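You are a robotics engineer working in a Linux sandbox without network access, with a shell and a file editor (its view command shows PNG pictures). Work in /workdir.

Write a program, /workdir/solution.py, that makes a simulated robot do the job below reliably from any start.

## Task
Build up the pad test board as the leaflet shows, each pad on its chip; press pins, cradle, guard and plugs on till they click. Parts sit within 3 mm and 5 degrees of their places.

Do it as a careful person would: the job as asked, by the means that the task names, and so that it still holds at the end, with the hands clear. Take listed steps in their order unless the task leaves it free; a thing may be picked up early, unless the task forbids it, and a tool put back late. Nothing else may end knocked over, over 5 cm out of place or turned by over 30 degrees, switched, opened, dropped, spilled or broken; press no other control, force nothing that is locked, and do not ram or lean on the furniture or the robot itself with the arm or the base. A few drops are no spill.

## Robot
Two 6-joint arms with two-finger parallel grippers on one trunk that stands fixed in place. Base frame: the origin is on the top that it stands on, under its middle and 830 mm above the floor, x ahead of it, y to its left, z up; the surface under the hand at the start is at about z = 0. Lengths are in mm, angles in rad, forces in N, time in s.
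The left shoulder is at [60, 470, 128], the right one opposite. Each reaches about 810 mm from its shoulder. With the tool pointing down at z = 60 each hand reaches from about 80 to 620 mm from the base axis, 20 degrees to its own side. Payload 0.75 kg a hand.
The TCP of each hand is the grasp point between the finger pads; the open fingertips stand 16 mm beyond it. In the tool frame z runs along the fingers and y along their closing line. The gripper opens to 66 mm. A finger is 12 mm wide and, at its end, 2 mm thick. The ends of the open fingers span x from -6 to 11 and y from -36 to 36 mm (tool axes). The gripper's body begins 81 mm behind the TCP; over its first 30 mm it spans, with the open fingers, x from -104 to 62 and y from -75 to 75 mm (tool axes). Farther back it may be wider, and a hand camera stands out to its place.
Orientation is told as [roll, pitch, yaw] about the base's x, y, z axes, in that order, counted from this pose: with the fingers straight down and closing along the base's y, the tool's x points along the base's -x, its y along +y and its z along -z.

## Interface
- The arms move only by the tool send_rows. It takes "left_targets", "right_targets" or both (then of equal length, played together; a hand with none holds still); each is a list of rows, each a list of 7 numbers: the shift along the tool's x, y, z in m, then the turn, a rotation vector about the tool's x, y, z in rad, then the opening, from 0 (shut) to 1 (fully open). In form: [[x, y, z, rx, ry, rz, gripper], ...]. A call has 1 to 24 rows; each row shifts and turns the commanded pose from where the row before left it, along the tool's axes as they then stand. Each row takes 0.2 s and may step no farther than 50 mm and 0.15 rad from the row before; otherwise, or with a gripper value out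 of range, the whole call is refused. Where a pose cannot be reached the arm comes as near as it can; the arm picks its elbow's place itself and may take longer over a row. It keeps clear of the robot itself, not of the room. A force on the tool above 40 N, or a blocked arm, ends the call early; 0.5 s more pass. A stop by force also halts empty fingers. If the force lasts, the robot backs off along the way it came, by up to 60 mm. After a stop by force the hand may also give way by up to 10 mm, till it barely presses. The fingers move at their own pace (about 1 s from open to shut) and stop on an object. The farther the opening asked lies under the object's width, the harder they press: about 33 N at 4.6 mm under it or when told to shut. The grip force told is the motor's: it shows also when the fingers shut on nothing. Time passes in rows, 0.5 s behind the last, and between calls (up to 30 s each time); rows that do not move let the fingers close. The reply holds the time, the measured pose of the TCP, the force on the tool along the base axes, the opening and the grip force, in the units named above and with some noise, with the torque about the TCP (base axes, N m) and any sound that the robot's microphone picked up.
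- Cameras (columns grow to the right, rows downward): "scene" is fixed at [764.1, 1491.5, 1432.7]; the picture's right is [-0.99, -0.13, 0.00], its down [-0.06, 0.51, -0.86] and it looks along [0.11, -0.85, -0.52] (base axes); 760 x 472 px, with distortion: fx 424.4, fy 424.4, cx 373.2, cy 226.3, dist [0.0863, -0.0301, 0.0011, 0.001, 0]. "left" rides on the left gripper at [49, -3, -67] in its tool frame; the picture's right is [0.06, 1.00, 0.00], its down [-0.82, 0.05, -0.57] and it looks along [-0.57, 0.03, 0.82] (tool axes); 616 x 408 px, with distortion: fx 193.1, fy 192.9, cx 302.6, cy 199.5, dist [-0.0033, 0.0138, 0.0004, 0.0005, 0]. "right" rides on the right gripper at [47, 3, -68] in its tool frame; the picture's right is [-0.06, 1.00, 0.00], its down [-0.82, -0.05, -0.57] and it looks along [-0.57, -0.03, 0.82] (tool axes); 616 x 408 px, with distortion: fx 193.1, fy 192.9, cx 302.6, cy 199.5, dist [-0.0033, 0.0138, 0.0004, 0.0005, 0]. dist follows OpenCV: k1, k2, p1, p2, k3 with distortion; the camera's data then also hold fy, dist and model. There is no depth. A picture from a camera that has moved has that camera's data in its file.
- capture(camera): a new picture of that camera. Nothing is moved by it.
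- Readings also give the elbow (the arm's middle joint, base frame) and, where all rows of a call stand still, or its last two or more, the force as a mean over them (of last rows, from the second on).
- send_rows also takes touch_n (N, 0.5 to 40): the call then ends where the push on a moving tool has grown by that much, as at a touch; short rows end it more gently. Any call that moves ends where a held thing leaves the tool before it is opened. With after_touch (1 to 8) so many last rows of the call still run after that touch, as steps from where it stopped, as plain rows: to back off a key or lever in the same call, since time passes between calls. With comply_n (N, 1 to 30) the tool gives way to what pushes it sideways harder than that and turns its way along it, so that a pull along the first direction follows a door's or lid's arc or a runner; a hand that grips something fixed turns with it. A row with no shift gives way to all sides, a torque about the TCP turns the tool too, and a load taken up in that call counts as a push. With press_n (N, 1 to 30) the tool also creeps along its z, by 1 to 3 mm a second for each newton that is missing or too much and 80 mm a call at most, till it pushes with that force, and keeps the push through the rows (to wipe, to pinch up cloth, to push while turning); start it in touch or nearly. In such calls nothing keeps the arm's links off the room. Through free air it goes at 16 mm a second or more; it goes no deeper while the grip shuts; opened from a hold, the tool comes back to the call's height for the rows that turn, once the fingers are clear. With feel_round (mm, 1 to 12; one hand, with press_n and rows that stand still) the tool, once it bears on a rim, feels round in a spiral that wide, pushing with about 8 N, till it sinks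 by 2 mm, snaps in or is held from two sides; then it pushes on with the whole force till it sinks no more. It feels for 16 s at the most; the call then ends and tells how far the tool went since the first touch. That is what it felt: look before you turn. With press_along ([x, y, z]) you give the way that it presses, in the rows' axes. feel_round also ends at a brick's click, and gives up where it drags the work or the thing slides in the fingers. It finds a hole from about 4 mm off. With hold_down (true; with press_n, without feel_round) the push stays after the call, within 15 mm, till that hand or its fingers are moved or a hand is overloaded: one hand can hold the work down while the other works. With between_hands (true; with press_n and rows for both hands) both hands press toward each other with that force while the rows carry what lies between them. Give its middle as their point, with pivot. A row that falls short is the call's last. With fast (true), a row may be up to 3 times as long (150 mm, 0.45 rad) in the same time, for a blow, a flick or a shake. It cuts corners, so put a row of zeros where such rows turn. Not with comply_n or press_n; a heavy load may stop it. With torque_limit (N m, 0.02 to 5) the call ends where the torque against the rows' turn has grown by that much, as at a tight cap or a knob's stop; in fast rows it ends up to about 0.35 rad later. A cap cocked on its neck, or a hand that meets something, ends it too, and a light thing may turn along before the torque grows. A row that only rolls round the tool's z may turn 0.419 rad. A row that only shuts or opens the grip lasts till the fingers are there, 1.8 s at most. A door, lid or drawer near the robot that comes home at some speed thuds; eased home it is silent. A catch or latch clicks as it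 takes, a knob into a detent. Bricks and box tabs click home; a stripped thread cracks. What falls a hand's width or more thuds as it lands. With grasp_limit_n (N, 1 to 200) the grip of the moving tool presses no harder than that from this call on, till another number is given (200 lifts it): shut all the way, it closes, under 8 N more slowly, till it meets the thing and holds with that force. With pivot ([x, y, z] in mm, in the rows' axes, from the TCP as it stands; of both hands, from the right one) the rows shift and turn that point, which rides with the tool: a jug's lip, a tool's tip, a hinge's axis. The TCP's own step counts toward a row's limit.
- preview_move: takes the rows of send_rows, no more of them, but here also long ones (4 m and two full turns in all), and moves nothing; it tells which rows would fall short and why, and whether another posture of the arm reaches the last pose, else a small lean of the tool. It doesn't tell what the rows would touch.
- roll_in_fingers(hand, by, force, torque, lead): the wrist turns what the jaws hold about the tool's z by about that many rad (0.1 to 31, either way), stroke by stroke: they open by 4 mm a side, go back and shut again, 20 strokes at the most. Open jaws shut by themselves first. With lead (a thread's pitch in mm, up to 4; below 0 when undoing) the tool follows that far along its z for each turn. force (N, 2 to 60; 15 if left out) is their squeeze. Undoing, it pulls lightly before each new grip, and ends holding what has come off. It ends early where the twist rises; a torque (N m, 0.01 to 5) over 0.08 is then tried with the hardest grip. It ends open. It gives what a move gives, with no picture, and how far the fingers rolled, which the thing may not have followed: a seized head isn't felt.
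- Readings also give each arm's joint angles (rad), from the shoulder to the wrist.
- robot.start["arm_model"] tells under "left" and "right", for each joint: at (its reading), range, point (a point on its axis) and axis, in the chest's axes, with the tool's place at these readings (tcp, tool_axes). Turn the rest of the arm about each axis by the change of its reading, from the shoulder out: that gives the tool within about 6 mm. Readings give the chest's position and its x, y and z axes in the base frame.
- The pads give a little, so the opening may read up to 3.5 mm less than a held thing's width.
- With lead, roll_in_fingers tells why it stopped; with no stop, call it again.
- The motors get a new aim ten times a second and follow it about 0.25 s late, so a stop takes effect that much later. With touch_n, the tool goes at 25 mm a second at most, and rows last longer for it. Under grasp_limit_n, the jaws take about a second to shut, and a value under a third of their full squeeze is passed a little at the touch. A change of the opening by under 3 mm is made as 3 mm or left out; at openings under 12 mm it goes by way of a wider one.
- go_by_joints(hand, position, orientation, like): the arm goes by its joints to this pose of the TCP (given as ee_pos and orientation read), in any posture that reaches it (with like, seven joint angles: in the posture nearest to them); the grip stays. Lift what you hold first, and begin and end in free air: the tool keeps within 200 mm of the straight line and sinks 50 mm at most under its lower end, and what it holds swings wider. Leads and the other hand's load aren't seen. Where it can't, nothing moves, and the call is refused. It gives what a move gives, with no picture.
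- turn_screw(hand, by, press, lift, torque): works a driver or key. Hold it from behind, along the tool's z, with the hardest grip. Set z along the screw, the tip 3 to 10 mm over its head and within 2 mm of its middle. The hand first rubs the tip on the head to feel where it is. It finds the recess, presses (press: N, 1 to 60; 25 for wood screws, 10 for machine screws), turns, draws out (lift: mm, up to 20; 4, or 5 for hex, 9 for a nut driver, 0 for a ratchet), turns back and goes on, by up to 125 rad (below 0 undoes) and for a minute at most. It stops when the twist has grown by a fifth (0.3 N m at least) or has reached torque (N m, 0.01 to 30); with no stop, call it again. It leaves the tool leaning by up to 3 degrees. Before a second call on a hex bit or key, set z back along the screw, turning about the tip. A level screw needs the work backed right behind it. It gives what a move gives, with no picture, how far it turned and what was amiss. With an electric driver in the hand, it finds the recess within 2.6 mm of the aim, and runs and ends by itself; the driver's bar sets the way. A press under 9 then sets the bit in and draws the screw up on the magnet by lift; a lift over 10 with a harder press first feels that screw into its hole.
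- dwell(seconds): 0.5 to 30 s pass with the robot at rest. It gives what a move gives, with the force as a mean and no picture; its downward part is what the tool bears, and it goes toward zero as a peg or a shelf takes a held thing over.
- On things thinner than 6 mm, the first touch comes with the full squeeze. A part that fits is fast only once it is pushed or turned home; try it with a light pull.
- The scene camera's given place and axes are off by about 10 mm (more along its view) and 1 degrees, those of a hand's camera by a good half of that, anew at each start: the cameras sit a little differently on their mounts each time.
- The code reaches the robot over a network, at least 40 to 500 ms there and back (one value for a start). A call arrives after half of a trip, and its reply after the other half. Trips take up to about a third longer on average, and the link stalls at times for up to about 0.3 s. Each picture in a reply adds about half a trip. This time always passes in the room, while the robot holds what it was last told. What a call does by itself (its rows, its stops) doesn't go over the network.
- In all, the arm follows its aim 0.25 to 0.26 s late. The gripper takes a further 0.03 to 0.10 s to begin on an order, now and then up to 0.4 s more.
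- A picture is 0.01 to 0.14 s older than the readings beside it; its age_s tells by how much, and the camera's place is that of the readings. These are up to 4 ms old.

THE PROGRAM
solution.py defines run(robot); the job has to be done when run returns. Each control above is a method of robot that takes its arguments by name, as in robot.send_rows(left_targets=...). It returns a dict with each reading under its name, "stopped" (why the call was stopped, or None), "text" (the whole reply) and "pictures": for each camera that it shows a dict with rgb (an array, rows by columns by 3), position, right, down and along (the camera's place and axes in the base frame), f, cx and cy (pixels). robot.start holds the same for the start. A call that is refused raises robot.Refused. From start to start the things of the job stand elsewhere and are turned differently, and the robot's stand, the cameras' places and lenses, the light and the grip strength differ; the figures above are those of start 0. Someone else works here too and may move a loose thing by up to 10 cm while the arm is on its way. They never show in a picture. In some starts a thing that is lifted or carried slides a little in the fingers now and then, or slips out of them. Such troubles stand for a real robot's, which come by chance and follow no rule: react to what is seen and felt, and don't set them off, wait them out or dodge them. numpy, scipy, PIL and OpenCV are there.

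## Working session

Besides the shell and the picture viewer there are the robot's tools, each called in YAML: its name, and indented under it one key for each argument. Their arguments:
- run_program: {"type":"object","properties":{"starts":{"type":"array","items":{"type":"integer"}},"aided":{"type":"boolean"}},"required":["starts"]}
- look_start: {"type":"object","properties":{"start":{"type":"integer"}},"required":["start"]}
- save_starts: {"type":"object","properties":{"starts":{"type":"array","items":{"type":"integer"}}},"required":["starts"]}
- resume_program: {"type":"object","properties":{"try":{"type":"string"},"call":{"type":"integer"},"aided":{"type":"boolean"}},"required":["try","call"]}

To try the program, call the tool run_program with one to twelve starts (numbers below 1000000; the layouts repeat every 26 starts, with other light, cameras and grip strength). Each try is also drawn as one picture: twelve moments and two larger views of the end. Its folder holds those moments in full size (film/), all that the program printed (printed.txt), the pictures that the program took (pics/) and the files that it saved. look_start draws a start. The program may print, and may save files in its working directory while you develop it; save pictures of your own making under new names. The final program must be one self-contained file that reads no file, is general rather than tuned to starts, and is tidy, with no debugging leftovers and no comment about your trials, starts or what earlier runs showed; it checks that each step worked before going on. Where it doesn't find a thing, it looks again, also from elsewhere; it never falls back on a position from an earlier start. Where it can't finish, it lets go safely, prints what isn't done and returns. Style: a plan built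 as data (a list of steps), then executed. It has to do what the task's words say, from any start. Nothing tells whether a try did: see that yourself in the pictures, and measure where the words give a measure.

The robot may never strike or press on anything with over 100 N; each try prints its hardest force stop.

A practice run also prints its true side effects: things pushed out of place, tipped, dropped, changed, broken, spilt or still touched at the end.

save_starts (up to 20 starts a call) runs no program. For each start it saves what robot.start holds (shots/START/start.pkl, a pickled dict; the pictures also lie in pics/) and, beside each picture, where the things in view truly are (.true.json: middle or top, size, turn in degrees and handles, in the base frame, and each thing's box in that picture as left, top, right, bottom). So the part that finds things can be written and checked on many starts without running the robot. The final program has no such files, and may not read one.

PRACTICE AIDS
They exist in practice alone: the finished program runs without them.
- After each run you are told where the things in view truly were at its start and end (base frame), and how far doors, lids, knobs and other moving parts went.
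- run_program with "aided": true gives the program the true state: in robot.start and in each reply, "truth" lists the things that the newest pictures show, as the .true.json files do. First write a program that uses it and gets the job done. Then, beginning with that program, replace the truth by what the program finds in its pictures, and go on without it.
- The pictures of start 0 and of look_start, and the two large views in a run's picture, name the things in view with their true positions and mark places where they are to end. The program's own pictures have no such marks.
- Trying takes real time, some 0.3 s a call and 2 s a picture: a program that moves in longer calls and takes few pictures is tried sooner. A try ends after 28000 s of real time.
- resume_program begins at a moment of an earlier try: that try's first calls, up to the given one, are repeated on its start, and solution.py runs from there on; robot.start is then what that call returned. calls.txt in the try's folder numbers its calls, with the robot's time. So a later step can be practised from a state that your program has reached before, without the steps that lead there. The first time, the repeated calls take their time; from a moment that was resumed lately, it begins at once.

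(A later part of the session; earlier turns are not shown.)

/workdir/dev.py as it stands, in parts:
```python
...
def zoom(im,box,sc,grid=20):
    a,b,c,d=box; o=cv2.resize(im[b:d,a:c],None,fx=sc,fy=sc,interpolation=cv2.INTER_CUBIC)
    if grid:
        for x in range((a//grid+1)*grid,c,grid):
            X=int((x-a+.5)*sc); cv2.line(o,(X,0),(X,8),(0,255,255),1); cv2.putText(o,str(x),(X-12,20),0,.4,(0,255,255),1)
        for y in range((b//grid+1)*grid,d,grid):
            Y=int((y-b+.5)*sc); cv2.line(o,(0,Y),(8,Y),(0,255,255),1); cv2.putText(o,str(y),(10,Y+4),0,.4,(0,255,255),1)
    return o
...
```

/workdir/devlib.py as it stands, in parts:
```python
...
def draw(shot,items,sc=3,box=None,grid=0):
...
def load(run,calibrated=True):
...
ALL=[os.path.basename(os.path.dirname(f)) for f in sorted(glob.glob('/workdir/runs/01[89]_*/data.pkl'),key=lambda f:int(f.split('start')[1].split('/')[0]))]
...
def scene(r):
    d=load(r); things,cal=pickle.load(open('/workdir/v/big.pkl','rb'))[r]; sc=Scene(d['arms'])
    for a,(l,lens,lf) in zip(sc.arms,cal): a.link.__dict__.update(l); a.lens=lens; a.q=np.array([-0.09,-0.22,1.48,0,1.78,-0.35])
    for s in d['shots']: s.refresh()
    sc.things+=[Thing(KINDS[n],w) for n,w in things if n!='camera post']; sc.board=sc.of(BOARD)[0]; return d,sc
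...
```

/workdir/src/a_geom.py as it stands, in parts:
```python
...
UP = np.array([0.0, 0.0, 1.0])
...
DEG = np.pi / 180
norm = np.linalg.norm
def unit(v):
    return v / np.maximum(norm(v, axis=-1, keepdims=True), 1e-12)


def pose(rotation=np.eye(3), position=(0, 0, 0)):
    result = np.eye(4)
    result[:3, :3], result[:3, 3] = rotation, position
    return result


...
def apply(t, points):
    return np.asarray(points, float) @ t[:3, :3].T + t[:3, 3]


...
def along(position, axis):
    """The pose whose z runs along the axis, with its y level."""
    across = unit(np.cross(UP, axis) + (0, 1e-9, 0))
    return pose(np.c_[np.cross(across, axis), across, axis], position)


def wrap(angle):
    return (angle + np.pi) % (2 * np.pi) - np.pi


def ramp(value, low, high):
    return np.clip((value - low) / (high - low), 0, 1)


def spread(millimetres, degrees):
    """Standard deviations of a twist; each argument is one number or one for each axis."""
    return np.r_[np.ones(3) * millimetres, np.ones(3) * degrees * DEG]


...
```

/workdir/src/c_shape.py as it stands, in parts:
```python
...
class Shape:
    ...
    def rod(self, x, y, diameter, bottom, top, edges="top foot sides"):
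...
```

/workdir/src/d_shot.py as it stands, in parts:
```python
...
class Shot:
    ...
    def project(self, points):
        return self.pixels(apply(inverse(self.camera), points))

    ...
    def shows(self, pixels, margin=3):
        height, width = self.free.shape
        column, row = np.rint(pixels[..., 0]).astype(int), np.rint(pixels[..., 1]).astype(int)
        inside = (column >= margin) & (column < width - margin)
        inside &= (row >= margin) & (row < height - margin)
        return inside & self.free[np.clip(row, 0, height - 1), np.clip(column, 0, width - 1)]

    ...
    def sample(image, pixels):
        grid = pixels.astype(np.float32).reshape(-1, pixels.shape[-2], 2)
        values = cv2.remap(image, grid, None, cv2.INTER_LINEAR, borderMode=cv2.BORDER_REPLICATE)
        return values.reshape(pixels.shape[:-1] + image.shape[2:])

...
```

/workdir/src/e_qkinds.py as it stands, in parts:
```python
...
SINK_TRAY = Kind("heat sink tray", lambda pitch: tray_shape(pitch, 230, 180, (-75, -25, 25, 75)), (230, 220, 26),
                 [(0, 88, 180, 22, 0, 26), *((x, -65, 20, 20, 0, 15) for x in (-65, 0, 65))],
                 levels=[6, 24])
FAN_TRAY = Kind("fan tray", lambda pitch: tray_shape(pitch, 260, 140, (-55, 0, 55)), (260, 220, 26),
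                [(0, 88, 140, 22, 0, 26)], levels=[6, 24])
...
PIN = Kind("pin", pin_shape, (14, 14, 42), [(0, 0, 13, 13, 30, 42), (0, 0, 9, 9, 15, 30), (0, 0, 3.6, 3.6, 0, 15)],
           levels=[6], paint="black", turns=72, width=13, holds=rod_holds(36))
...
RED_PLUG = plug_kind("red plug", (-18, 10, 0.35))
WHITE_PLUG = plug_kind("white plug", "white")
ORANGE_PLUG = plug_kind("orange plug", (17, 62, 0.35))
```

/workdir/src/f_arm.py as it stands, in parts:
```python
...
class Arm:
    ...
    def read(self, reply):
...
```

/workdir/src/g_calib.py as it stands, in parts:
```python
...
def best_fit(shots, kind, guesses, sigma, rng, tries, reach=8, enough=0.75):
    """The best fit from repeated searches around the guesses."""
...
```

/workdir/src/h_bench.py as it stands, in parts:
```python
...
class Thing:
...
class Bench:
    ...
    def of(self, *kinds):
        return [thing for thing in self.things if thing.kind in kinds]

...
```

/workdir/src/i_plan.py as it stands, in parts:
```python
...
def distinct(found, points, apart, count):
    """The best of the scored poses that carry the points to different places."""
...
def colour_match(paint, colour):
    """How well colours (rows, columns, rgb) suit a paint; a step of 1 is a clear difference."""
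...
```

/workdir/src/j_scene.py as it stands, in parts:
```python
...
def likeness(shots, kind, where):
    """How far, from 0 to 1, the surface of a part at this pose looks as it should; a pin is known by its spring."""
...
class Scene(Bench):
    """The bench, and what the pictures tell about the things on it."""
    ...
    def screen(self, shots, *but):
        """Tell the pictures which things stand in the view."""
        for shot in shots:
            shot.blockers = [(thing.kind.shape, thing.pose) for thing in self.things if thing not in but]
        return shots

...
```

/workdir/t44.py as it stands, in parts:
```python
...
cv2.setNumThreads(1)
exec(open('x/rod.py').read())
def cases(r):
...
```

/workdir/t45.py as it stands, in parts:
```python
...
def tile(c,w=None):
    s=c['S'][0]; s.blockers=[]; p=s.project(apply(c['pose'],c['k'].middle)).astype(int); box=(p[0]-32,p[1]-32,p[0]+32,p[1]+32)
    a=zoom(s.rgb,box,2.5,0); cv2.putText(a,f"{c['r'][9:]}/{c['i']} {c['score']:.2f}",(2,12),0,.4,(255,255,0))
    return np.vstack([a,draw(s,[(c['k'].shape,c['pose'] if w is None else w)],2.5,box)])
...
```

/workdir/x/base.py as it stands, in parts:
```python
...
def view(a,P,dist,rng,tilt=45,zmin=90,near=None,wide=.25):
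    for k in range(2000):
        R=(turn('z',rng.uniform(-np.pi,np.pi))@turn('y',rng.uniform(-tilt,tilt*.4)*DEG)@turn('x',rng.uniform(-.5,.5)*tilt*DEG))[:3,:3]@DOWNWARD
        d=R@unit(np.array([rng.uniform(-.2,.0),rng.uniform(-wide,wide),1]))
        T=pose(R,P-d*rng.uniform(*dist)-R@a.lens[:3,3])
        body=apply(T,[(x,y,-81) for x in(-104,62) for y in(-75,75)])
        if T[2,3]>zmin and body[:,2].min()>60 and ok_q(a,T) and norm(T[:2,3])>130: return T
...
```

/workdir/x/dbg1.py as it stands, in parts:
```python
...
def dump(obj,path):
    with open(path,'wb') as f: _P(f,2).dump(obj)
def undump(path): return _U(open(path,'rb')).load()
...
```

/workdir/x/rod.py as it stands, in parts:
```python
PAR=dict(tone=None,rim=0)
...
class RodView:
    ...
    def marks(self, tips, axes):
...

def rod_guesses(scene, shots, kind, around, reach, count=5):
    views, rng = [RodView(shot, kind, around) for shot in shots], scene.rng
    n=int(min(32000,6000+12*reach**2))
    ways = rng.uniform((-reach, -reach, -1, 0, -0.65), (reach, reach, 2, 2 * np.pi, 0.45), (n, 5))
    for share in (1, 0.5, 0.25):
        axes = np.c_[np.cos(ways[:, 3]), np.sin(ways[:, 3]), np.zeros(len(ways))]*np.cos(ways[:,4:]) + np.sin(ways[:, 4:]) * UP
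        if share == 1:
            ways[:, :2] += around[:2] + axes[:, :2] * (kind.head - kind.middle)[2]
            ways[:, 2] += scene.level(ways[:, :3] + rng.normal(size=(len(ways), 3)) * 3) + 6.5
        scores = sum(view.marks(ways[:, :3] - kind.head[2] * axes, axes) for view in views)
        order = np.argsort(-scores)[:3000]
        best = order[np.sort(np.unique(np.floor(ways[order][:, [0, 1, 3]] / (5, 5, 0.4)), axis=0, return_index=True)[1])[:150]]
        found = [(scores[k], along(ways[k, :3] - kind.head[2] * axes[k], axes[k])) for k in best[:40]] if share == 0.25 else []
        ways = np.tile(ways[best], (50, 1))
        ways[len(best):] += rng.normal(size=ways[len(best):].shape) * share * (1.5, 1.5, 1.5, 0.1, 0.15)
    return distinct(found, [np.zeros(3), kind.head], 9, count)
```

```bash
cd /workdir && cat src/h_bench.py devlib.py; cat p11.py
```

```text
# ---------------------------------------------------------------- keeping clear

REACH = 598.0
LOWEST = np.array([-2.0, -1.6, 0.3, -2.4, 0.25, -2.94])
HIGHEST = np.array([2.0, 1.17, 2.75, 2.4, 2.13, 2.94])


def hand_points():
    """Points on the skin of the shut gripper, in the tool's frame, how each moves with the opening, and the
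    room that each needs."""
    parts = [lattice((-30, 32, 4), (-75, 75, 9), (-110, -81, 2)),
             lattice((32, 62, 3), (-13, 13, 3), (-95, -66, 3)),
             lattice((-108, -40, 4), (-25, 25, 3), (-150, -100, 3))]
    levels, sides = (-80, -52, -27, -10, 16.4), [0] * sum(map(len, parts))
    for z in (16.4, 13, 9, 4, -3, -10, -18, -27, -39, -52, -66):
        back, front, thickness = (np.interp(z, levels, values) for values in (
            (-28, -28, -17, -11, -1.4), (32, 32, 21, 13.6, 8.4), (24, 24, 24, 13.7, 2)))
        layer = lattice((back, front, 3 if z > 0 else 5), (0, thickness, 2), (z, z, 1))
        parts += [layer, layer * (1, -1, 1)]
        sides += [0.5] * len(layer) + [-0.5] * len(layer)
    points = np.vstack(parts)
    return points, np.outer(sides, (0, 1, 0)), 0.05 * norm((points - FINGERTIP) * (1, 0, 1), axis=1)


HAND = hand_points()


def arm_balls(link, q):
    """Centres and radii of balls that enclose the arm, up to the gripper's motor."""
    elbow, wrist, tool, axes = link.chain(q)
    shoulder, tcp, across = link.stand[:3, 3], tool[..., :3, 3], axes[..., 1, :]
    centres = [shoulder + (elbow - shoulder) * share + side * across
               for share in np.linspace(0.4, 1, 9) for side in (-20, 20)]
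    centres += [elbow + (wrist - elbow) * share for share in np.linspace(0.08, 1, 12)]
    centres += [wrist + (tcp - wrist) * share for share in (0.18, 0.36)]
    return np.stack(centres, -2), np.r_[[28] * 18, 42, 38, [32] * 8, 42, 45, 48, 45]


def within_reach(q, distance):
    return (distance < REACH) & (q > LOWEST).all(-1) & (q < HIGHEST).all(-1)


def at_height(link, q, height):
    """The same postures with the tool at another height, drawn in where the reach ends."""
    tool = link.forward(q)
    tool[..., 2, 3] = height
    wrist = tool[..., :3, 3] - tool[..., :3, :3] @ (link.hand + link.tip) - link.stand[:3, 3]
    allowed = np.sqrt(np.maximum(REACH ** 2 - wrist[..., 2] ** 2, 1e4))
    tool[..., :2, 3] -= wrist[..., :2] * np.maximum(1 - allowed / norm(wrist[..., :2], axis=-1), 0)[..., None]
    return np.clip(q + wrap(link.solve(tool)[0] - q), np.minimum(q, LOWEST), np.maximum(q, HIGHEST))


def random_attitudes(rng, count, pitches, roll):
    """Tool poses at the origin that point down, turned anyhow and leaning within these bounds (degrees)."""
    angles = rng.uniform((-180, pitches[0], -roll), (180, pitches[1], roll), (count, 3))
    tools = np.tile(np.eye(4), (count, 1, 1))
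    tools[:, :3, :3] = Rotation.from_euler("ZYX", angles, degrees=True).as_matrix() @ DOWNWARD
    return tools


class Thing:
    def __init__(self, kind, where):
        self.kind, self.pose, self.seat = kind, where, None

    @property
    def centre(self):
        return apply(self.pose, self.kind.middle)


def gaps(solids, where, points, margins):
    """For each set of points (n, k, 3): its least distance from the boxes, up to 60 mm."""
    low, high = solids[:, 0].min(0), solids[:, 1].max(0)
    squares = np.square(points - apply(where, (low + high) / 2)).sum(-1)
    rows, columns = np.nonzero(squares < np.square(norm(high - low) / 2 + margins + 60))
    local = apply(inverse(where), points[rows, columns])[:, None]
    outside = np.maximum(solids[:, 0] - local, local - solids[:, 1])
    distance = norm(np.maximum(outside, 0), axis=2) + np.minimum(outside.max(2), 0)
    least = np.full(len(points), 60.0)
    np.minimum.at(least, rows, distance.min(1) - margins[columns])
    return least


class Bench:
    """All that is known to stand on the bench, the places where fingers have caught on it, and ways to pass it."""

    def __init__(self, arms, things):
        self.arms, self.things, self.snags = arms, list(things), []

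    def of(self, *kinds):
        return [thing for thing in self.things if thing.kind in kinds]

    def other(self, arm):
        return self.arms[arm is self.arms[0]]

    def nearest_arm(self, point):
        return min(self.arms, key=lambda arm: norm(arm.link.stand[:3, 3] - point))

    def on_top(self, points):
        """Which points lie among the things that stand on the top, and so on the top itself."""
        corners = np.vstack([apply(thing.pose, thing.kind.size * lattice((-0.5, 0.5, 2), (-0.5, 0.5, 2), (0, 0, 1)))
                             for thing in self.of(FOOT, BOARD, SINK_TRAY, FAN_TRAY)])
        return Delaunay(corners[:, :2]).find_simplex(points[..., :2]) >= 0

    def level(self, points, margin=0):
        """The height of the ground (bare top, tray or board) under each point."""
        height = np.zeros(points.shape[:-1])
        for thing in self.of(SINK_TRAY, FAN_TRAY, BOARD):
            over = np.abs(apply(inverse(thing.pose), points)) < thing.kind.size / 2 + margin
            height[over[..., :2].all(-1)] = thing.kind.ground
        return height

    def room(self, arm, q, opening, but=(), wary=0):
        """For each posture (rows) the gap to the ground, the robot itself and each thing (columns), all things
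        taken as wary mm wider."""
        q = np.atleast_2d(q)
        skin, margins = HAND[0] + HAND[1] * np.broadcast_to(opening, len(q))[:, None, None], HAND[2]
        if arm.load:
            load = np.tile(apply(arm.load.pose, arm.load.kind.skin), (len(q), 1, 1))
            skin, margins = np.hstack([skin, load]), np.r_[margins, np.zeros(load.shape[1])]
        tool = arm.link.forward(q)
        balls, radii = arm_balls(arm.link, q)
        points = np.concatenate([skin @ np.swapaxes(tool[:, :3, :3], 1, 2) + tool[:, None, :3, 3], balls], 1)
        margins = np.r_[margins, radii]
        other = self.other(arm)
        balls, radii = arm_balls(other.link, other.q)
        balls = np.vstack([balls[::3], other.link.stand[:3, 3] - 50 * UP, apply(other.tool, (0, 0, -70))])
        radii = np.r_[radii[::3] + 35, 110, 110][:, None]
        obstacles = [(np.stack([balls - radii, balls + radii], 1), np.eye(4))]
        obstacles += [(thing.kind.solids, thing.pose) for thing in self.things if thing not in but]
        room = np.transpose([(points[..., 2] - self.level(points, 2 + wary) - margins).min(1)]
                            + [gaps(*obstacle, points, margins + wary) for obstacle in obstacles])
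        hand = points[:, :skin.shape[1]] - arm.link.stand[:3, 3] * (1, 1, 0)
        turret = np.maximum(norm(hand[..., :2], axis=2) - np.where(hand[..., 2] < 110, 122, 98), hand[..., 2] - 245)
        room[:, 1] = np.minimum(room[:, 1], turret.min(1))
        return room

    def route(self, arm, goal, but=()):
        """Joint angles to goal that keep a gap above all that lies on the way; None if there are none."""
        link, opening = arm.link, max(arm.opening, arm.width)
        tucked = [np.r_[end[0], -0.3, 1.9, 0, 1.5, end[5]] for end in (arm.q, goal)]
        tall = [False, True] + [thing.kind.size[2] > 100 for thing in self.things if thing not in but]
        best, spare = None, self.room(arm, [arm.q, goal], opening, but).min(0)
        for corners in ([arm.q, goal], [arm.q, *tucked, goal]):
            legs = []
            for start, end in zip(corners, corners[1:]):
                length = np.abs((end - start) * (550, 550, 450, 250, 250, 170)).max()
                legs.append(np.linspace(start, end, int(length / 20) + 2))
            flat_way = np.vstack(legs)
            ends = link.forward(flat_way[[0, -1]])[:, 2, 3]
            gap = np.where(tall, np.minimum(spare - 1, 6), np.clip(4 * len(flat_way), 8, 35 if arm.load else 45))
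            height, tight = np.full(len(flat_way), ends.min()), np.arange(len(flat_way))
            while len(tight) and height.max() < 430:
                postures = at_height(link, flat_way[tight], height[tight])
                lack = (gap - self.room(arm, postures, opening, but)).max(1)
                tight = tight[lack > 0]
                height[tight] += lack[lack > 0] + 4
            if len(tight):
                continue
            height[[0, -1]] = np.maximum(height[[0, -1]], ends)
            index = np.arange(len(height))
            height = (height - 20 * np.maximum(np.abs(index[:, None] - index) - 1, 0)).max(1)
            rise = np.linspace(ends[0], height[0], int((height[0] - ends[0]) / 20) + 2)[1:-1]
            fall = np.linspace(height[-1], ends[1], int((height[-1] - ends[1]) / 15) + 2)[1:-1]
            way = at_height(link, flat_way[np.r_[0 * rise, index, 0 * fall - 1].astype(int)], np.r_[rise, height, fall])
            if (self.room(arm, way, opening, but) > np.minimum(spare, gap / 2) - 2).all():
                if best is None or height.max() < best[0] - 80:
                    best = height.max(), np.vstack([way, goal])
                if height.max() < ends.max() + 120:
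                    break

    def views(self, arm, point, distance, rng, lean=45, but=()):
        """Free postures that show the point from about that distance, and how steeply each looks."""
        tools = random_attitudes(rng, 300, (-lean, lean / 2), lean / 2)
        sights = distance * tools[:, :3, :3] @ unit(np.array([-0.12, 0, 1]))
        tools[:, :3, 3] = point - sights - tools[:, :3, :3] @ arm.lens[:3, 3]
        q, reach = arm.link.solve(tools)
        good = np.flatnonzero(within_reach(q, reach + 10))
        if len(good):
            good = good[self.room(arm, q[good], OPEN).min(1) > 15]
        lines = point - sights[:, None] * np.linspace(0.2, 1, 25)[:, None]
        for thing in self.things:
            if len(good) and thing not in but:
                good = good[gaps(thing.kind.solids, thing.pose, lines[good], np.zeros(25)) > 10]
        return q[good], -sights[good, 2] / distance
import glob,os
_src=open('/workdir/x/dbg0.py').read()+'RESUME=None;QUIET=0\n'+''.join(open(f).read() for f in sorted(glob.glob('/workdir/src/*.py')))+open('/workdir/x/dbg1.py').read()
exec(compile(_src,'SRC','exec'))
import pickle
from dev import zoom,save,pics,camT
def draw(shot,items,sc=3,box=None,grid=0):
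    px=[shot.project(apply(w,shot.outline(s,w)[0])) for s,w in items]
    if box is None:
        a=np.vstack(px); 
        if len(a)==0: a=np.array([[0,0],[616,408]])
        box=(max(0,int(a[:,0].min())-15),max(0,int(a[:,1].min())-15),min(616,int(a[:,0].max())+15),min(408,int(a[:,1].max())+15))
    o=zoom(shot.rgb,box,sc,grid)
    for p in px:
        for u,v in p: cv2.circle(o,(int(((u-box[0]+.5)*sc-.5)*8),int(((v-box[1]+.5)*sc-.5)*8)),8,(255,0,255),-1,cv2.LINE_AA,3)
    return o
def fit_params(make,par,free,views,reaches=(4,3,2,1.5,1.5),sigma=None,verbose=True):
    """views: list of [shot,pose]; joint fit of params and per-view poses"""
    par=dict(par)
    for reach in reaches:
        base=make(par); alts=[make({**par,k:par[k]+1e-3}) for k in free]
        J=[];O=[];W=[]; n=len(free)+6*len(views)
        for i,(shot,w) in enumerate(views):
            tc=inverse(shot.camera)@w; eye=inverse(tc)[:3,3]
            pts,tan=base.edges(eye); ok=~base.hides(eye,pts)&shot.shows(shot.pixels(apply(tc,pts)))
            px,nr=shot.normals(tc,pts[ok],tan[ok]); off,st=shot.crossings(px,nr,reach)
            j=np.zeros((ok.sum(),n))
            for k,a in enumerate(alts):
                q=a.edges(eye)[0]
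                if len(q)!=len(pts): continue
                j[:,k]=((shot.pixels(apply(tc,q[ok]))-px)*nr).sum(1)/1e-3
            for k,s in enumerate(np.eye(6)*1e-4): j[:,len(free)+6*i+k]=((shot.pixels(apply(tc@from_twist(s),pts[ok]))-px)*nr).sum(1)/1e-4
            J.append(j);O.append(off);W.append(np.clip((st-.015)/.05,0,1))
        J=np.vstack(J);O=np.concatenate(O);W=np.concatenate(W); x=np.zeros(n)
        D=np.diag(np.r_[np.ones(len(free))*.3,np.tile(1/np.square(spread(30,10) if sigma is None else sigma),len(views))])
        for s in(1,.6,.4,.3,.3):
            w=W/(1+((O-J@x)/max(s*reach,.5))**2)**2; H=J.T@(J*w[:,None])+D; x=np.linalg.solve(H,J.T@(w*O))
        for k,name in enumerate(free): par[name]+=x[k]
        for i,v in enumerate(views): v[1]=v[1]@from_twist(x[len(free)+6*i:][:6])
    sd=np.sqrt(np.diag(np.linalg.inv(H)))*.5
    if verbose: print(' '.join(f'{k}={par[k]:.2f}({sd[i]:.2f})' for i,k in enumerate(free)), 'score',(W*np.exp(-.5*((O-J@x)/.7)**2)).mean())
    return par
def unpack(d):
    s=Shot.__new__(Shot); s.__dict__.update(d); s.smooth=cv2.GaussianBlur(s.rgb.astype(np.float32),(0,0),.6); s.blockers=[]; return s
def crop(s,P,half,size=300,gamma=.6,upright=True):
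    """virtual camera aimed at P, upright"""
    C=s.camera[:3,3]; z=unit(np.array(P)-C); x=unit(np.cross(z,UP)); y=np.cross(z,x); g=np.linspace(-half,half,size)
    X=np.array(P)+g[None,:,None]*x+g[:,None,None]*y
    o=cv2.remap(s.rgb,s.project(X).astype(np.float32),None,cv2.INTER_CUBIC)
    return (255*(o/255.)**gamma).astype(np.uint8)
np.set_printoptions(linewidth=200,suppress=True,precision=2)
class _R: pass
def load(run,calibrated=True):
    d=pickle.load(open(glob.glob(f'/workdir/runs/{run}/data.pkl')[-1],'rb')); r=_R(); r.start=d['start']
    arms={h:Arm(r,h) for h in('left','right')}
    for a,(l,lens,lf) in zip(arms.values(),d['cal']):
        a.lens_fit=lf; a.lens=lf[0]
        if calibrated: a.link.__dict__.update(l); a.lens=lens
    shots=[]
    for l in d['log']:
        a=arms[l['hand']]; a.opening=l['opening']; p=dict(l['picture']); p['rgb']=cv2.imdecode(p['rgb'],1)
        a.q=l['q']; s=Shot(p,a); s.tag=l['tag']; s.at=l.get('at'); s.truth=l['truth']; shots.append(s)
    d['truth']=[t for t in d['truth'] if 'size' in t]; d['arms']=list(arms.values()); d['shots']=shots; d['robot']=r
    return d
def true(d,name): return [t for t in d['truth'] if t['name']==name]
def ortho(s,W,z,half,res=1,grid=20):
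    g=np.arange(-half,half,res); X=np.stack([*np.meshgrid(g,-g),np.full((len(g),)*2,z)],-1); px=s.project(apply(W,X))
    o=cv2.remap(s.rgb,px.astype(np.float32),None,cv2.INTER_CUBIC); o[~s.shows(px,0)]//=3
    if grid:
        for v in np.arange(-(half//grid)*grid,half,grid):
            p=int((v+half)/res); cv2.line(o,(p,0),(p,6),(255,255,0)); cv2.line(o,(0,p),(6,p),(255,255,0))
            if v%(2*grid)==0: cv2.putText(o,str(int(v)),(p-10,18),0,.35,(255,255,0)); cv2.putText(o,str(int(-v)),(8,p+4),0,.35,(255,255,0))
    return o
ALL=[os.path.basename(os.path.dirname(f)) for f in sorted(glob.glob('/workdir/runs/01[89]_*/data.pkl'),key=lambda f:int(f.split('start')[1].split('/')[0]))]
KINDS={k.name:k for k in list(globals().values()) if isinstance(k,Kind)}
def scene(r):
    d=load(r); things,cal=pickle.load(open('/workdir/v/big.pkl','rb'))[r]; sc=Scene(d['arms'])
    for a,(l,lens,lf) in zip(sc.arms,cal): a.link.__dict__.update(l); a.lens=lens; a.q=np.array([-0.09,-0.22,1.48,0,1.78,-0.35])
    for s in d['shots']: s.refresh()
    sc.things+=[Thing(KINDS[n],w) for n,w in things if n!='camera post']; sc.board=sc.of(BOARD)[0]; return d,sc
import json
def state(run,tag='end'): return undump(f'/workdir/runs/{run}/state_{tag}.pkl')[0]
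def run_pics(run): return sorted(glob.glob(f'/workdir/runs/{run}/pics/*_[lr]*.png'),key=lambda f:int(os.path.basename(f).split('_')[0]))
def pic_shot(sc,f,opening=66):
    p=json.load(open(f[:-3]+'json')); p['rgb']=cv2.imread(f)[...,::-1]; a=sc.arms['right' in os.path.basename(f)]; a.opening=opening
    a.q=a.told.solve(camera_pose(p)@inverse(a.mount))[0]; return Shot(p,a)
def why(sc,th,where=None,opening=None,n=3):
    k=th.kind; where=th.pose if where is None else where; lying=k.round and abs(where[2,2])<.95
    tools=upright(k,where)@(k.turns[::12] if lying else k.turns)@np.array([h.pose for h in k.holds])[:,None]
    names=['ground','robot']+[t.kind.name for t in sc.things if t is not th]
    for arm in sc.arms:
        q,r=arm.link.solve(tools); ok=within_reach(q,r)&(tools[...,2,2]<-.45); idx=np.argwhere(ok)
        if not len(idx): print('  ',arm.name,'out of reach',r.min().round()); continue
        room=sc.room(arm,q[ok],opening or k.width+6,[th]); room[:,0]+=2.5
        for i in np.argsort(-room.min(1))[:n]:
            print('  ',arm.name,'hold',idx[i],'lean',int(np.degrees(np.arccos(-tools[tuple(idx[i])][2,2]))),[(names[j],round(float(room[i,j]),1)) for j in np.argsort(room[i])[:3]])
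def planmap(sc,extra=(),pts=(),s=0.55):
    img=np.full((int(1300*s),int(1100*s),3),255,np.uint8); P=lambda p:np.rint(np.c_[(p[:,0]+150)*s,(650-p[:,1])*s]).astype(np.int32)
    for t in list(sc.things)+list(extra):
        B=list(t.kind.solids)+([np.array([-t.kind.size/2,t.kind.size/2])] if 'tray' in t.kind.name else [])
        for b in B: cv2.polylines(img,[cv2.convexHull(P(apply(t.pose,lattice(*((a,c,2) for a,c in b.T)))))],True,(255,0,0) if t in extra else (0,0,0))
    for p in pts: cv2.circle(img,tuple(P(np.array([p]))[0].tolist()),1,(0,160,0),-1)
    return img
# consistent rod pairs with reference poses -> v/pairs.pkl
from t44 import *
def one(r):
    out=[]
    for sc,S,k,t,i in cases(r):
        V=[RodView(s,k,t['centre']) for s in S]; G=lattice((-10,10,21),(-10,10,21),(0,0,1))+t['centre']+(0,0,.7); tl=t['tilt']*DEG; B=[]
        for yaw in np.arange(0,360,4)*DEG:
            ax=np.array([np.cos(yaw)*np.sin(tl),np.sin(yaw)*np.sin(tl),np.cos(tl)]); M=[v.marks(G-k.middle[2]*ax,np.tile(ax,(len(G),1))) for v in V]
            B.append((sum(m.max() for m in M),[along(G[m.argmax()]-k.middle[2]*ax,ax) for m in M]))
        B.sort(key=lambda b:-b[0]); F=max(([best_fit([s],k,[w],spread((.01,2,3),(3,.01,.01)),sc.rng,2,6) for s,w in zip(S,W)] for _,W in B[:8]),key=lambda F:sum(f.score for f in F))
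        d=apply(F[0].pose,k.middle)-apply(F[-1].pose,k.middle); S[-1].camera=shift(*d)@S[-1].camera if len(S)>1 else S[0].camera
        f=fit_shape(S,k.shape,F[0].pose,spread(1,(3,1,.01)),(2,1.5))
        out.append(dict(r=r,i=i,k=k,t=t,S=S,pose=f.pose,score=f.score,d=norm(d),singles=[x.score for x in F],things=[(x.kind,x.pose) for x in sc.things],base=norm(S[0].camera[:3,3]-S[-1].camera[:3,3]),dist=[norm(s.camera[:3,3]-t['centre']) for s in S]))
    dump(out,f'v/pairs_{r}.pkl'); return [(c['k'].name,c['score'],c['d'],c['base'],np.mean(c['dist']),min(c['singles'])) for c in out]
if __name__=='__main__':
    R=sum(Pool(2).map(one,ALL,1),[])
    for n in('pin','red plug','orange plug','white plug'): print(n,np.percentile([x[1:] for x in R if x[0]==n],[0,10,50,90,100],0).T.round(2).tolist())
```

```bash
cd /workdir && cat > x/rod2.py <<'EOF'
_s=open('x/rod.py').read(); exec(_s[:_s.index('def rod_guesses')])
PIN.girths=np.array([(1,1.6),(5,1.8),(10,1.8),(14,1.8),(16,4.8),(20,3.5),(24,3.5),(28,3.5),(30,6.5),(36,6.5),(42,6.5)]); PIN.weight=26
for k in(RED_PLUG,WHITE_PLUG,ORANGE_PLUG): k.girths=np.array([(1,1.7),(5,1.9),(9,1.9),(10,6.5),(14,6.5),(18,6.5),(23,6.5),(27,6.5),(32,6.5)]); k.weight=20.5
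def settled(scene, kind, ways):
    """ways: x, y, yaw, lift, edge shift"""
    heights, radii = kind.girths.T
    level = np.c_[np.cos(ways[:, 2]), np.sin(ways[:, 2]), np.zeros(len(ways))]
    places = ways[:, :3] * (1, 1, 0)
    ground = scene.level(places[:, None] + level[:, None] * (heights - kind.weight + ways[:, 4:])[..., None])
    slopes = np.arange(-0.6, 0.45, 0.04)
    rises = np.array([(ground + radii - (heights - kind.weight) * slope).max(1) for slope in slopes])
    slope = slopes[rises.argmin(0)][:, None]
    axes = level * np.sqrt(1 - slope ** 2) + slope * UP
    return places + np.outer(rises.min(0) + ways[:, 3], UP) - kind.weight * axes, axes

def rod_guesses(scene, shots, kind, around, reach, count=5):
    views, rng = [RodView(shot, kind, around) for shot in shots], scene.rng
    bounds = np.array((reach, reach, np.pi, 1.5, 5))
    ways = rng.uniform(-bounds, bounds, (int(min(24000, 3000 + 10 * reach ** 2)), 5))
    for share in (1, 0.4, 0):
        tips, axes = settled(scene, kind, ways + (*around[:2], 0, 0, 0))
        scores = sum(view.marks(tips, axes) for view in views)
        order = np.argsort(-scores)[:2000]
        best = order[np.sort(np.unique(np.floor(ways[order, :3] / (5, 5, 0.4)), axis=0, return_index=True)[1])[:100]]
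        ways = np.tile(ways[best], (40, 1))
        ways[len(best):] += rng.normal(size=ways[len(best):].shape) * share * (1.5, 1.5, 0.1, 1, 2)
        ways[:, 3:] = np.clip(ways[:, 3:], (-3, -6), (3, 6))
    return distinct([(scores[k], along(tips[k], axes[k])) for k in best[:40]], [np.zeros(3), kind.head], 9, count)
def fit_rod(sc,S,k,w):
    lean=abs(w[2,2]-k.rests[0][2,2])>0.05
    return best_fit(S,k,[w],spread(PAR.get('s',(1.2,1.5,1.5)),(4,PAR.get('lean',4) if lean else PAR.get('flat',.7),.01)),sc.rng,PAR.get('tries',2),PAR.get('reach',4))
EOF
cat > t46.py <<'EOF'
from devlib import *
from multiprocessing import Pool
import sys
cv2.setNumThreads(1)
exec(open('x/rod2.py').read()); PAR.update(eval(sys.argv[1]) if len(sys.argv)>1 and __name__=='__main__' else {})
BAD={('1',70),('20',46),('11',42)}
def cases(r):
    for c in undump(f'v/pairs_{r}.pkl'):
        if (r.split('start')[1],c['i']) in BAD: continue
        sc=Scene.__new__(Scene); sc.things=[Thing(k,w) for k,w in c['things']]; sc.rng=np.random.default_rng(0); sc.screen(c['S']); yield sc,c
def one(r):
    out=[]; rng=np.random.default_rng(1)
    for sc,c in cases(r):
        k,S,ref=c['k'],c['S'],c['pose']; mid=apply(ref,k.middle)
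        t0=time.time(); G=rod_guesses(sc,S,k,mid+rng.uniform(-10,10,3)*(1,1,0),22); t1=time.time()-t0; res=[]
        for g,w in G:
            f=fit_rod(sc,S,k,w)
            res.append(dict(g=g/len(S),guess=w,pose=f.pose,score=f.score,count=f.count,like=likeness(S,k,f.pose),err=apply(f.pose,k.head)-apply(ref,k.head),dt=(np.arccos(f.pose[2,2].clip(-1,1))-np.arccos(ref[2,2]))/DEG,dy=wrap(np.arctan2(*f.pose[1::-1,2])-np.arctan2(*ref[1::-1,2]))/DEG))
        out.append(dict(r=r,i=c['i'],k=k.name,t=c['t'],ref=c['score'],res=res,n=len(S),time=(t1,time.time()-t0)))
    return out
if __name__=='__main__':
    R=sum(Pool(2).map(one,ALL,1),[]); pickle.dump(R,open('v/rod2.pkl','wb')); print(len(R),'time',np.mean([c['time'] for c in R],0))
    for name in('pin','red plug','orange plug','white plug'):
        M=[];F=[];E=[];DT=[]
        for c in R:
            if c['k']!=name: continue
            b=max(c['res'],key=lambda x:x['score']*x['like']); m=b['score']*b['like']
            if norm(b['err'])>3.5 or abs(b['dt'])>8 or abs(b['dy'])>8 or m<.45: print('  ',c['r'],c['i'],name,c['n'],'tilt',c['t']['tilt'],'z',c['t']['centre'][2],f"ref {c['ref']:.2f} score {b['score']:.2f} like {b['like']:.2f} g {b['g']:.2f}",b['err'],round(b['dt']),round(b['dy']))
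            else: M.append((b['score'],m,b['g'])); E.append(b['err']); DT.append((b['dt'],b['dy']))
            F+=[(x['score'],x['score']*x['like'],x['g']) for x in c['res'] if norm(x['err'])>9 or abs(x['dy'])>30]
        print(name,len(M),'true p5/50',np.percentile(M,[5,50],0).ravel(),'false p50/95/100',np.percentile(F,[50,95,100],0).ravel(),'err sd',np.std(E,0),np.mean(E,0),'tilt,yaw',np.mean(DT,0).round(1),np.std(DT,0).round(1))
EOF
time python t46.py
```

```text
151 time [0.19 0.72]
   018_start0 69 pin 2 tilt 114 z 14.0 ref 0.74 score 0.73 like 0.53 g 0.63 [ 1.82  0.53 -1.88] 0 0
   019_start5 56 pin 2 tilt 76 z 13.0 ref 0.70 score 0.59 like 1.00 g 0.84 [-0.26 -0.65 -0.18] -11 1
   019_start7 46 pin 2 tilt 82 z 14.0 ref 0.62 score 0.44 like 1.00 g 0.82 [ 1.78 -1.04  0.58] -16 -2
   019_start8 57 pin 1 tilt 82 z 6.0 ref 0.62 score 0.59 like 1.00 g 0.77 [ 0.16 -0.16 -5.39] 1 -3
   019_start9 42 pin 2 tilt 95 z 9.0 ref 0.53 score 0.50 like 1.00 g 0.72 [ 1.37  1.76 -2.22] -11 4
   019_start10 55 pin 2 tilt 82 z 6.0 ref 0.62 score 0.44 like 1.00 g 0.34 [-2.03  1.52 -4.38] 1 1
   019_start12 52 pin 2 tilt 83 z 6.0 ref 0.56 score 0.59 like 1.00 g 0.72 [-0.21  0.13 -3.58] 0 1
   018_start14 38 pin 2 tilt 82 z 14.0 ref 0.50 score 0.48 like 0.83 g 0.40 [-7.06 -2.3  -7.43] 14 3
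   018_start20 62 pin 2 tilt 77 z 13.0 ref 0.58 score 0.49 like 1.00 g 0.69 [ 0.2  -0.33 -1.12] -12 -4
   018_start25 64 pin 2 tilt 64 z 10.0 ref 0.69 score 0.37 like 1.00 g 0.46 [ 3.05  4.6  -1.38] -3 0
   019_start32 54 pin 2 tilt 91 z 7.0 ref 0.57 score 0.11 like 0.55 g 0.60 [ 8.58 21.38  4.62] 6 141
   018_start42 70 pin 2 tilt 83 z 14.0 ref 0.61 score 0.59 like 0.67 g 0.61 [ 1.85  0.42 -2.74] 1 0
pin 74 true p5/50 [0.55 0.52 0.55 0.73 0.71 0.76] false p50/95/100 [0.3  0.13 0.57 0.44 0.38 0.76 0.56 0.45 0.9 ] err sd [0.36 0.32 0.65] [ 0.04 -0.06 -0.19] tilt,yaw [0.4 0.2] [0.9 0.8]
   019_start12 48 red plug 2 tilt 90 z 6.0 ref 0.50 score 0.44 like 1.00 g 1.13 [ 0.06  0.02 -0.27] 0 1
   018_start15 51 red plug 2 tilt 90 z 14.0 ref 0.58 score 0.68 like 1.00 g 0.94 [-8.98 -4.46 -1.88] -19 152
red plug 20 true p5/50 [0.56 0.56 0.65 0.64 0.64 0.93] false p50/95/100 [0.32 0.31 0.53 0.55 0.55 0.87 0.68 0.68 0.94] err sd [0.16 0.15 0.32] [ 0.09 -0.08 -0.37] tilt,yaw [ 0.3 -0. ] [0.7 0.4]
orange plug 23 true p5/50 [0.51 0.51 0.55 0.68 0.68 0.97] false p50/95/100 [0.29 0.27 0.5  0.41 0.41 0.71 0.48 0.48 0.98] err sd [0.24 0.23 0.68] [-0.02 -0.03 -0.48] tilt,yaw [0.1 0.2] [1.3 1.2]
white plug 20 true p5/50 [0.53 0.53 0.53 0.65 0.65 0.94] false p50/95/100 [0.22 0.14 0.54 0.4  0.34 0.79 0.49 0.48 0.85] err sd [0.1  0.1  0.26] [ 0.03 -0.03 -0.18] tilt,yaw [0.1 0.1] [0.2 0.7]
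real	0m57.680s
user	1m52.640s
sys	0m1.183s
```

```bash
cd /workdir && cat > t47.py <<'EOF'
from t46 import *
R=pickle.load(open('v/rod2.pkl','rb')); T=[]
for r,i in eval(sys.argv[1]):
    r=[x for x in ALL if x.endswith('start%d'%r)][0]
    for sc,c in cases(r):
        if c['i']!=i: continue
        res=[x for x in R if x['r']==r and x['i']==i][0]['res']; b=max(res,key=lambda x:x['score']*x['like'])
        s=c['S'][0]; s.blockers=[]; p=s.project(apply(c['pose'],c['k'].middle)).astype(int); box=(p[0]-40,p[1]-40,p[0]+40,p[1]+40)
        a=zoom(s.rgb,box,2.4,0); cv2.putText(a,f"{r[9:]}/{i}",(2,12),0,.4,(255,255,0))
        T.append(np.vstack([a,draw(s,[(c['k'].shape,c['pose'])]+[(t.kind.shape,t.pose) for t in sc.of(SINK_TRAY,FAN_TRAY)],2.4,box),draw(s,[(c['k'].shape,b['pose'])],2.4,box)]))
        print(r,i,c['t']['tilt'],c['t']['centre'],apply(c['pose'],c['k'].middle),[(round(x['g'],2),round(x['score'],2),round(x['like'],2),round(norm(x['err'])),round(x['dt']),round(x['dy'])) for x in res])
cv2.imwrite('v/a.png',np.hstack(T)[...,::-1])
EOF
python t47.py "[(9,42),(14,38),(25,64),(32,54),(15,51),(7,46),(5,56),(20,62)]" | sed 's/np.float64//g'
```

```text
019_start9 42 95 [301.0, 58.0, 9.0] [301.39  58.41   9.27] [((0.72), 0.5, np.float32(1.0), 3, -11, 4), ((0.7), 0.37, np.float32(1.0), 22, -12, -173), ((0.59), 0.29, np.float32(0.31), 16, -12, 21), ((0.57), 0.38, np.float32(0.24), 8, -12, -151), ((0.52), 0.19, np.float32(0.0), 21, -12, 15)]
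018_start14 38 82 [202.0, 346.0, 14.0] [197.1  349.54  14.79] [((0.58), 0.49, np.float32(0.74), 3, 1, 1), ((0.55), 0.36, np.float32(0.91), 20, 1, -171), ((0.4), 0.48, np.float32(0.83), 11, 14, 3), ((0.4), 0.37, np.float32(0.63), 24, -14, 165), ((0.39), 0.34, np.float32(0.0), 15, 1, -13)]
018_start25 64 64 [274.0, -59.0, 10.0] [277.39 -59.46  12.15] [((0.48), 0.21, np.float32(0.0), 51, 19, 90), ((0.48), 0.32, np.float32(0.63), 4, 18, -94), ((0.46), 0.37, np.float32(1.0), 6, -3, 0), ((0.46), 0.28, np.float32(0.99), 5, 18, 65), ((0.46), 0.28, np.float32(0.0), 11, 19, -97)]
019_start32 54 91 [478.0, -375.0, 7.0] [ 482.15 -369.42    7.73] [((0.63), 0.11, np.float32(0.46), 32, -8, 136), ((0.6), 0.11, np.float32(0.55), 23, 6, 141), ((0.59), 0.18, np.float32(0.25), 43, -8, -179), ((0.59), 0.13, np.float32(0.37), 32, 5, 148), ((0.58), 0.15, np.float32(0.06), 33, -8, -21)]
018_start15 51 90 [664.0, 184.0, 14.0] [666.45 179.33  14.51] [((0.94), 0.68, np.float32(1.0), 10, -19, 152), ((0.85), 0.57, np.float32(1.0), 12, 24, -31), ((0.85), 0.43, np.float32(1.0), 9, 38, -96), ((0.83), 0.61, np.float32(1.0), 2, -1, -5), ((0.79), 0.52, np.float32(1.0), 1, -30, 39)]
019_start7 46 82 [255.0, 156.0, 14.0] [256.01 156.49  15.16] [((0.82), 0.44, np.float32(1.0), 2, -16, -2), ((0.7), 0.38, np.float32(0.72), 27, 25, 178), ((0.7), 0.3, np.float32(0.8), 26, 20, -173), ((0.67), 0.42, np.float32(1.0), 4, 1, 17), ((0.62), 0.35, np.float32(0.75), 26, 1, 180)]
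019_start5 56 76 [55.0, -193.0, 13.0] [  56.27 -193.88   14.37] [((0.84), 0.59, np.float32(1.0), 1, -11, 1), ((0.73), 0.27, np.float32(1.0), 24, 33, 169), ((0.65), 0.33, np.float32(0.98), 2, 7, 179), ((0.56), 0.22, np.float32(0.0), 6, -6, -109), ((0.53), 0.31, np.float32(0.53), 7, 7, 52)]
018_start20 62 77 [292.0, -215.0, 13.0] [ 295.47 -211.91   14.15] [((0.69), 0.49, np.float32(1.0), 1, -12, -4), ((0.48), 0.28, np.float32(0.34), 9, -13, 55), ((0.46), 0.24, np.float32(0.83), 21, 26, -158), ((0.42), 0.3, np.float32(0.98), 24, 41, 171), ((0.42), 0.3, np.float32(0.56), 8, 6, -77)]
```

View /workdir/v/a.png

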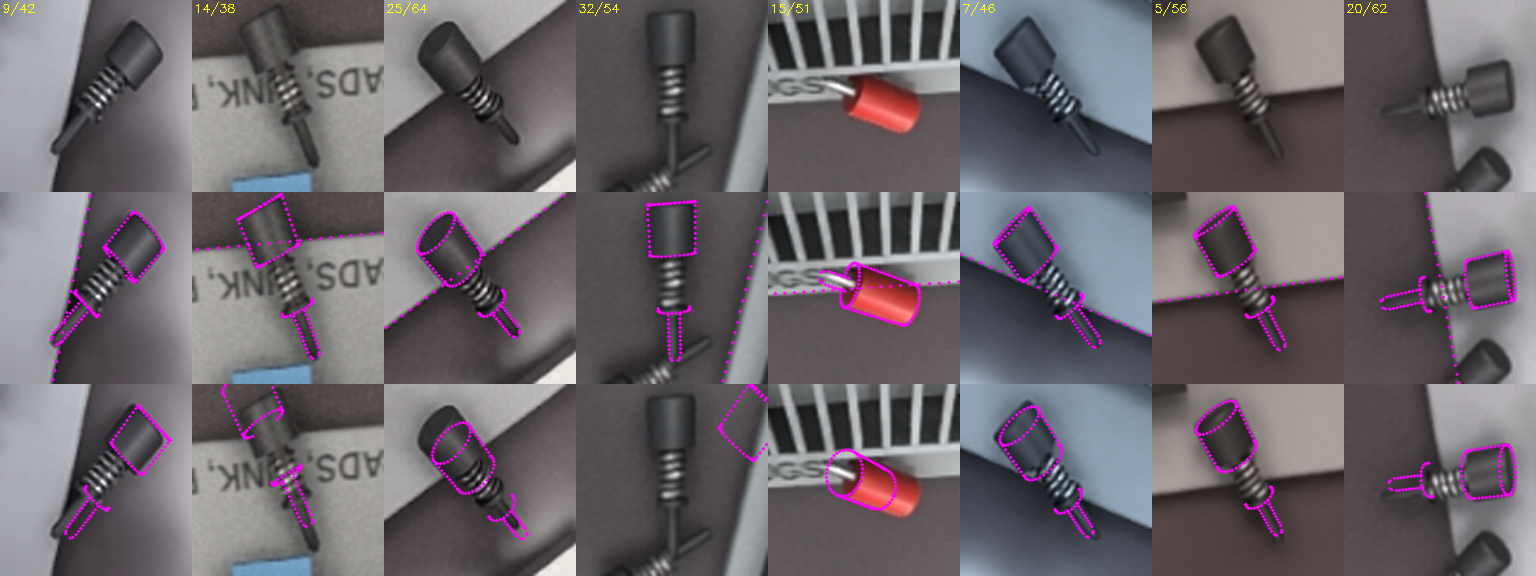

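```bash
cd /workdir && python - <<'EOF'
s=open('x/rod2.py').read()
s=s.replace("(20,3.5),(24,3.5),(28,3.5)","(20,4.5),(24,4.5),(28,4.5)")
s=s.replace("np.floor(ways[order, :3] / (5, 5, 0.4))","np.floor(np.c_[ways[:, :3], axes[:, 2]][order] / (5, 5, 0.4, 0.12))")
s=s.replace("[np.zeros(3), kind.head], 9, count)","[np.zeros(3), kind.head], PAR.get('apart',5), PAR.get('count',8))")
s+='''
for k in(RED_PLUG,ORANGE_PLUG): k.spots,k.foils=[np.outer((13,17),UP),np.outer((25,29),UP)],[np.outer((1,3),UP),np.outer((39,41),UP)]
WHITE_PLUG.spots,WHITE_PLUG.foils=RED_PLUG.spots,[np.outer((8,34,35),UP)]
def marks(self, tips, axes):
        kind, shot, length = self.kind, self.shot, self.kind.size[2]
        tip, top = (shot.project(tips + height * axes).astype(np.float32) for height in (0, length))
        run = (top - tip)[:, None] / length
        normal = unit(run[..., ::-1] * (-1, 1))
        doubled = np.stack([normal[..., 0] ** 2 - normal[..., 1] ** 2, 2 * normal.prod(2)], -1)
        marks = 1
        for (heights, radii), side in itertools.product(kind.profile.transpose(0, 2, 1)[..., None], (-1, 1)):
            edges = shot.sample(self.edges, tip[:, None] + heights * run + side * self.scale * radii * normal)
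            marks = marks * (np.maximum((edges * doubled).sum(2).mean(1), 0) + 0.1)
        spots, foils = ([shot.sample(self.paint, tip[:, None] + group[:, 2:] * run).mean(1) for group in groups] for groups in (kind.spots, kind.foils))
        self.dbg=marks**.25,np.min(spots, 0) - np.max(foils, 0)
        return marks ** 0.25 * (PAR.get('base',0.3)+ramp(np.min(spots, 0) - np.max(foils, 0), -0.3, 0.6))
RodView.marks=marks
def paint_seen(shots, kind, where):
    def level(points):
        values = [colour_match(kind.paint, shot.sample(shot.smooth, pixels)[None])[0][shot.shows(pixels)]
                  for shot in shots for pixels in [shot.project(apply(where, points))]]
        return np.concatenate(values).mean() if any(map(len, values)) else np.nan
    if not kind.paint:
        return 1.0
    return np.nan_to_num(np.min([level(group) for group in kind.spots]) - max(map(level, kind.foils), default=0))
'''
open('x/rod2.py','w').write(s)
EOF
time python t46.py; cat > t48.py <<'EOF'
from t46 import *
for r in ALL:
    for sc,c in cases(r):
        V=[RodView(s,c['k'],c['pose'][:3,3]) for s in c['S']]; [v.marks(c['pose'][None,:3,3],c['pose'][None,:3,2]) for v in V]
        D=np.mean([np.ravel(v.dbg) for v in V],0)
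        if D[0]<.45 or D[1]<.15: print(r,c['i'],c['k'].name,D,likeness(c['S'],c['k'],c['pose']))
EOF
python t48.py
```

```text
151 time [0.19 1.05]
   018_start0 69 pin 2 tilt 114 z 14.0 ref 0.74 score 0.74 like 0.53 g 0.67 [ 0.51  0.16 -0.55] 0 0
   019_start8 57 pin 1 tilt 82 z 6.0 ref 0.62 score 0.59 like 1.00 g 0.77 [-0.   -0.86 -4.71] 1 -2
   019_start9 38 pin 2 tilt 83 z 6.0 ref 0.58 score 0.48 like 1.00 g 0.69 [ 0.05 -0.81 -6.23] -1 -4
   019_start12 52 pin 2 tilt 83 z 6.0 ref 0.56 score 0.59 like 1.00 g 0.76 [-0.18  0.14 -4.25] 0 1
   018_start14 38 pin 2 tilt 82 z 14.0 ref 0.50 score 0.49 like 0.92 g 0.43 [-7.28 -1.18 -1.53] 3 0
   018_start21 56 pin 2 tilt 82 z 14.0 ref 0.53 score 0.59 like 1.00 g 0.70 [ 0.27 -0.73 -3.11] -15 -4
   019_start32 54 pin 2 tilt 91 z 7.0 ref 0.57 score 0.16 like 0.77 g 0.60 [35.54 -1.7  -0.29] 18 137
   019_start32 56 pin 2 tilt 83 z 6.0 ref 0.55 score 0.56 like 1.00 g 0.73 [ 0.55 -0.42 -4.13] 0 0
   018_start42 70 pin 2 tilt 83 z 14.0 ref 0.61 score 0.60 like 0.65 g 0.62 [ 1.55  0.36 -2.28] 0 0
pin 77 true p5/50 [0.56 0.54 0.47 0.73 0.71 0.74] false p50/95/100 [0.3  0.17 0.57 0.43 0.36 0.78 0.57 0.46 0.9 ] err sd [0.25 0.26 0.66] [ 0.05 -0.02 -0.17] tilt,yaw [0.4 0.1] [0.9 0.9]
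red plug 22 true p5/50 [0.54 0.54 0.55 0.63 0.63 0.81] false p50/95/100 [0.34 0.11 0.58 0.54 0.53 0.85 0.58 0.55 0.93] err sd [0.35 0.33 0.37] [ 0.17 -0.14 -0.48] tilt,yaw [ 0.6 -0.2] [1.5 1.1]
   018_start25 48 orange plug 2 tilt 90 z 14.0 ref 0.66 score 0.46 like 0.85 g 0.49 [  2.93 -10.38 -10.27] 8 97
orange plug 22 true p5/50 [0.54 0.54 0.49 0.69 0.69 0.82] false p50/95/100 [0.3  0.09 0.53 0.44 0.4  0.73 0.48 0.48 1.03] err sd [0.15 0.15 0.72] [ 0.03 -0.04 -0.43] tilt,yaw [-0.   0.1] [1.5 0.8]
   019_start4 49 white plug 2 tilt 90 z 7.0 ref 0.62 score 0.64 like 1.00 g 0.54 [ 0.86 -1.64  2.87] -18 4
   019_start5 46 white plug 2 tilt 90 z 14.0 ref 0.61 score 0.59 like 0.72 g 0.41 [-0.06 -0.01  0.12] 0 0
white plug 18 true p5/50 [0.53 0.53 0.4  0.65 0.65 0.59] false p50/95/100 [0.23 0.14 0.54 0.4  0.4  0.79 0.48 0.48 0.85] err sd [0.1  0.11 0.29] [ 0.02 -0.02 -0.14] tilt,yaw [0.1 0.2] [0.2 0.8]
018_start0 69 pin [ 0.67 -0.16] 0.5251891
019_start1 54 pin [0.55 0.13] 1.0
019_start1 56 pin [0.31 0.7 ] 0.759659
019_start2 52 pin [0.37 0.27] 1.0
019_start5 58 pin [0.42 0.43] 1.0
019_start8 54 pin [ 0.58 -0.01] 1.0
019_start9 42 pin [ 0.61 -0.04] 1.0
019_start10 38 pin [0.43 0.64] 1.0
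019_start10 59 pin [0.4  0.22] 0.97165346
019_start11 50 orange plug [0.37 1.  ] 1.0
019_start12 64 pin [0.36 0.12] 1.0
018_start13 66 pin [0.43 0.06] 1.0
018_start13 68 pin [0.43 0.91] 0.8791867
018_start13 52 red plug [0.3  0.99] 1.0
018_start14 38 pin [0.68 0.12] 0.796639
018_start14 54 pin [0.42 0.57] 1.0
018_start21 50 white plug [0.26 0.93] 1.0
018_start23 40 pin [0.51 0.11] 1.0
018_start23 56 white plug [0.2  0.38] 1.0
018_start24 64 pin [0.59 0.08] 1.0
018_start24 66 pin [0.52 0.04] 1.0
018_start25 64 pin [0.46 0.03] 1.0
018_start25 70 pin [0.45 0.1 ] 0.91176844
018_start25 48 orange plug [0.25 0.32] 1.0
019_start32 54 pin [0.57 0.07] 1.0
019_start32 58 pin [ 0.62 -0.1 ] 1.0
018_start42 54 pin [0.52 0.12] 1.0
018_start42 70 pin [0.38 0.44] 0.607109
018_start42 38 white plug [0.36 0.63] 1.0
real	1m22.729s
user	2m42.733s
sys	0m1.190s
```

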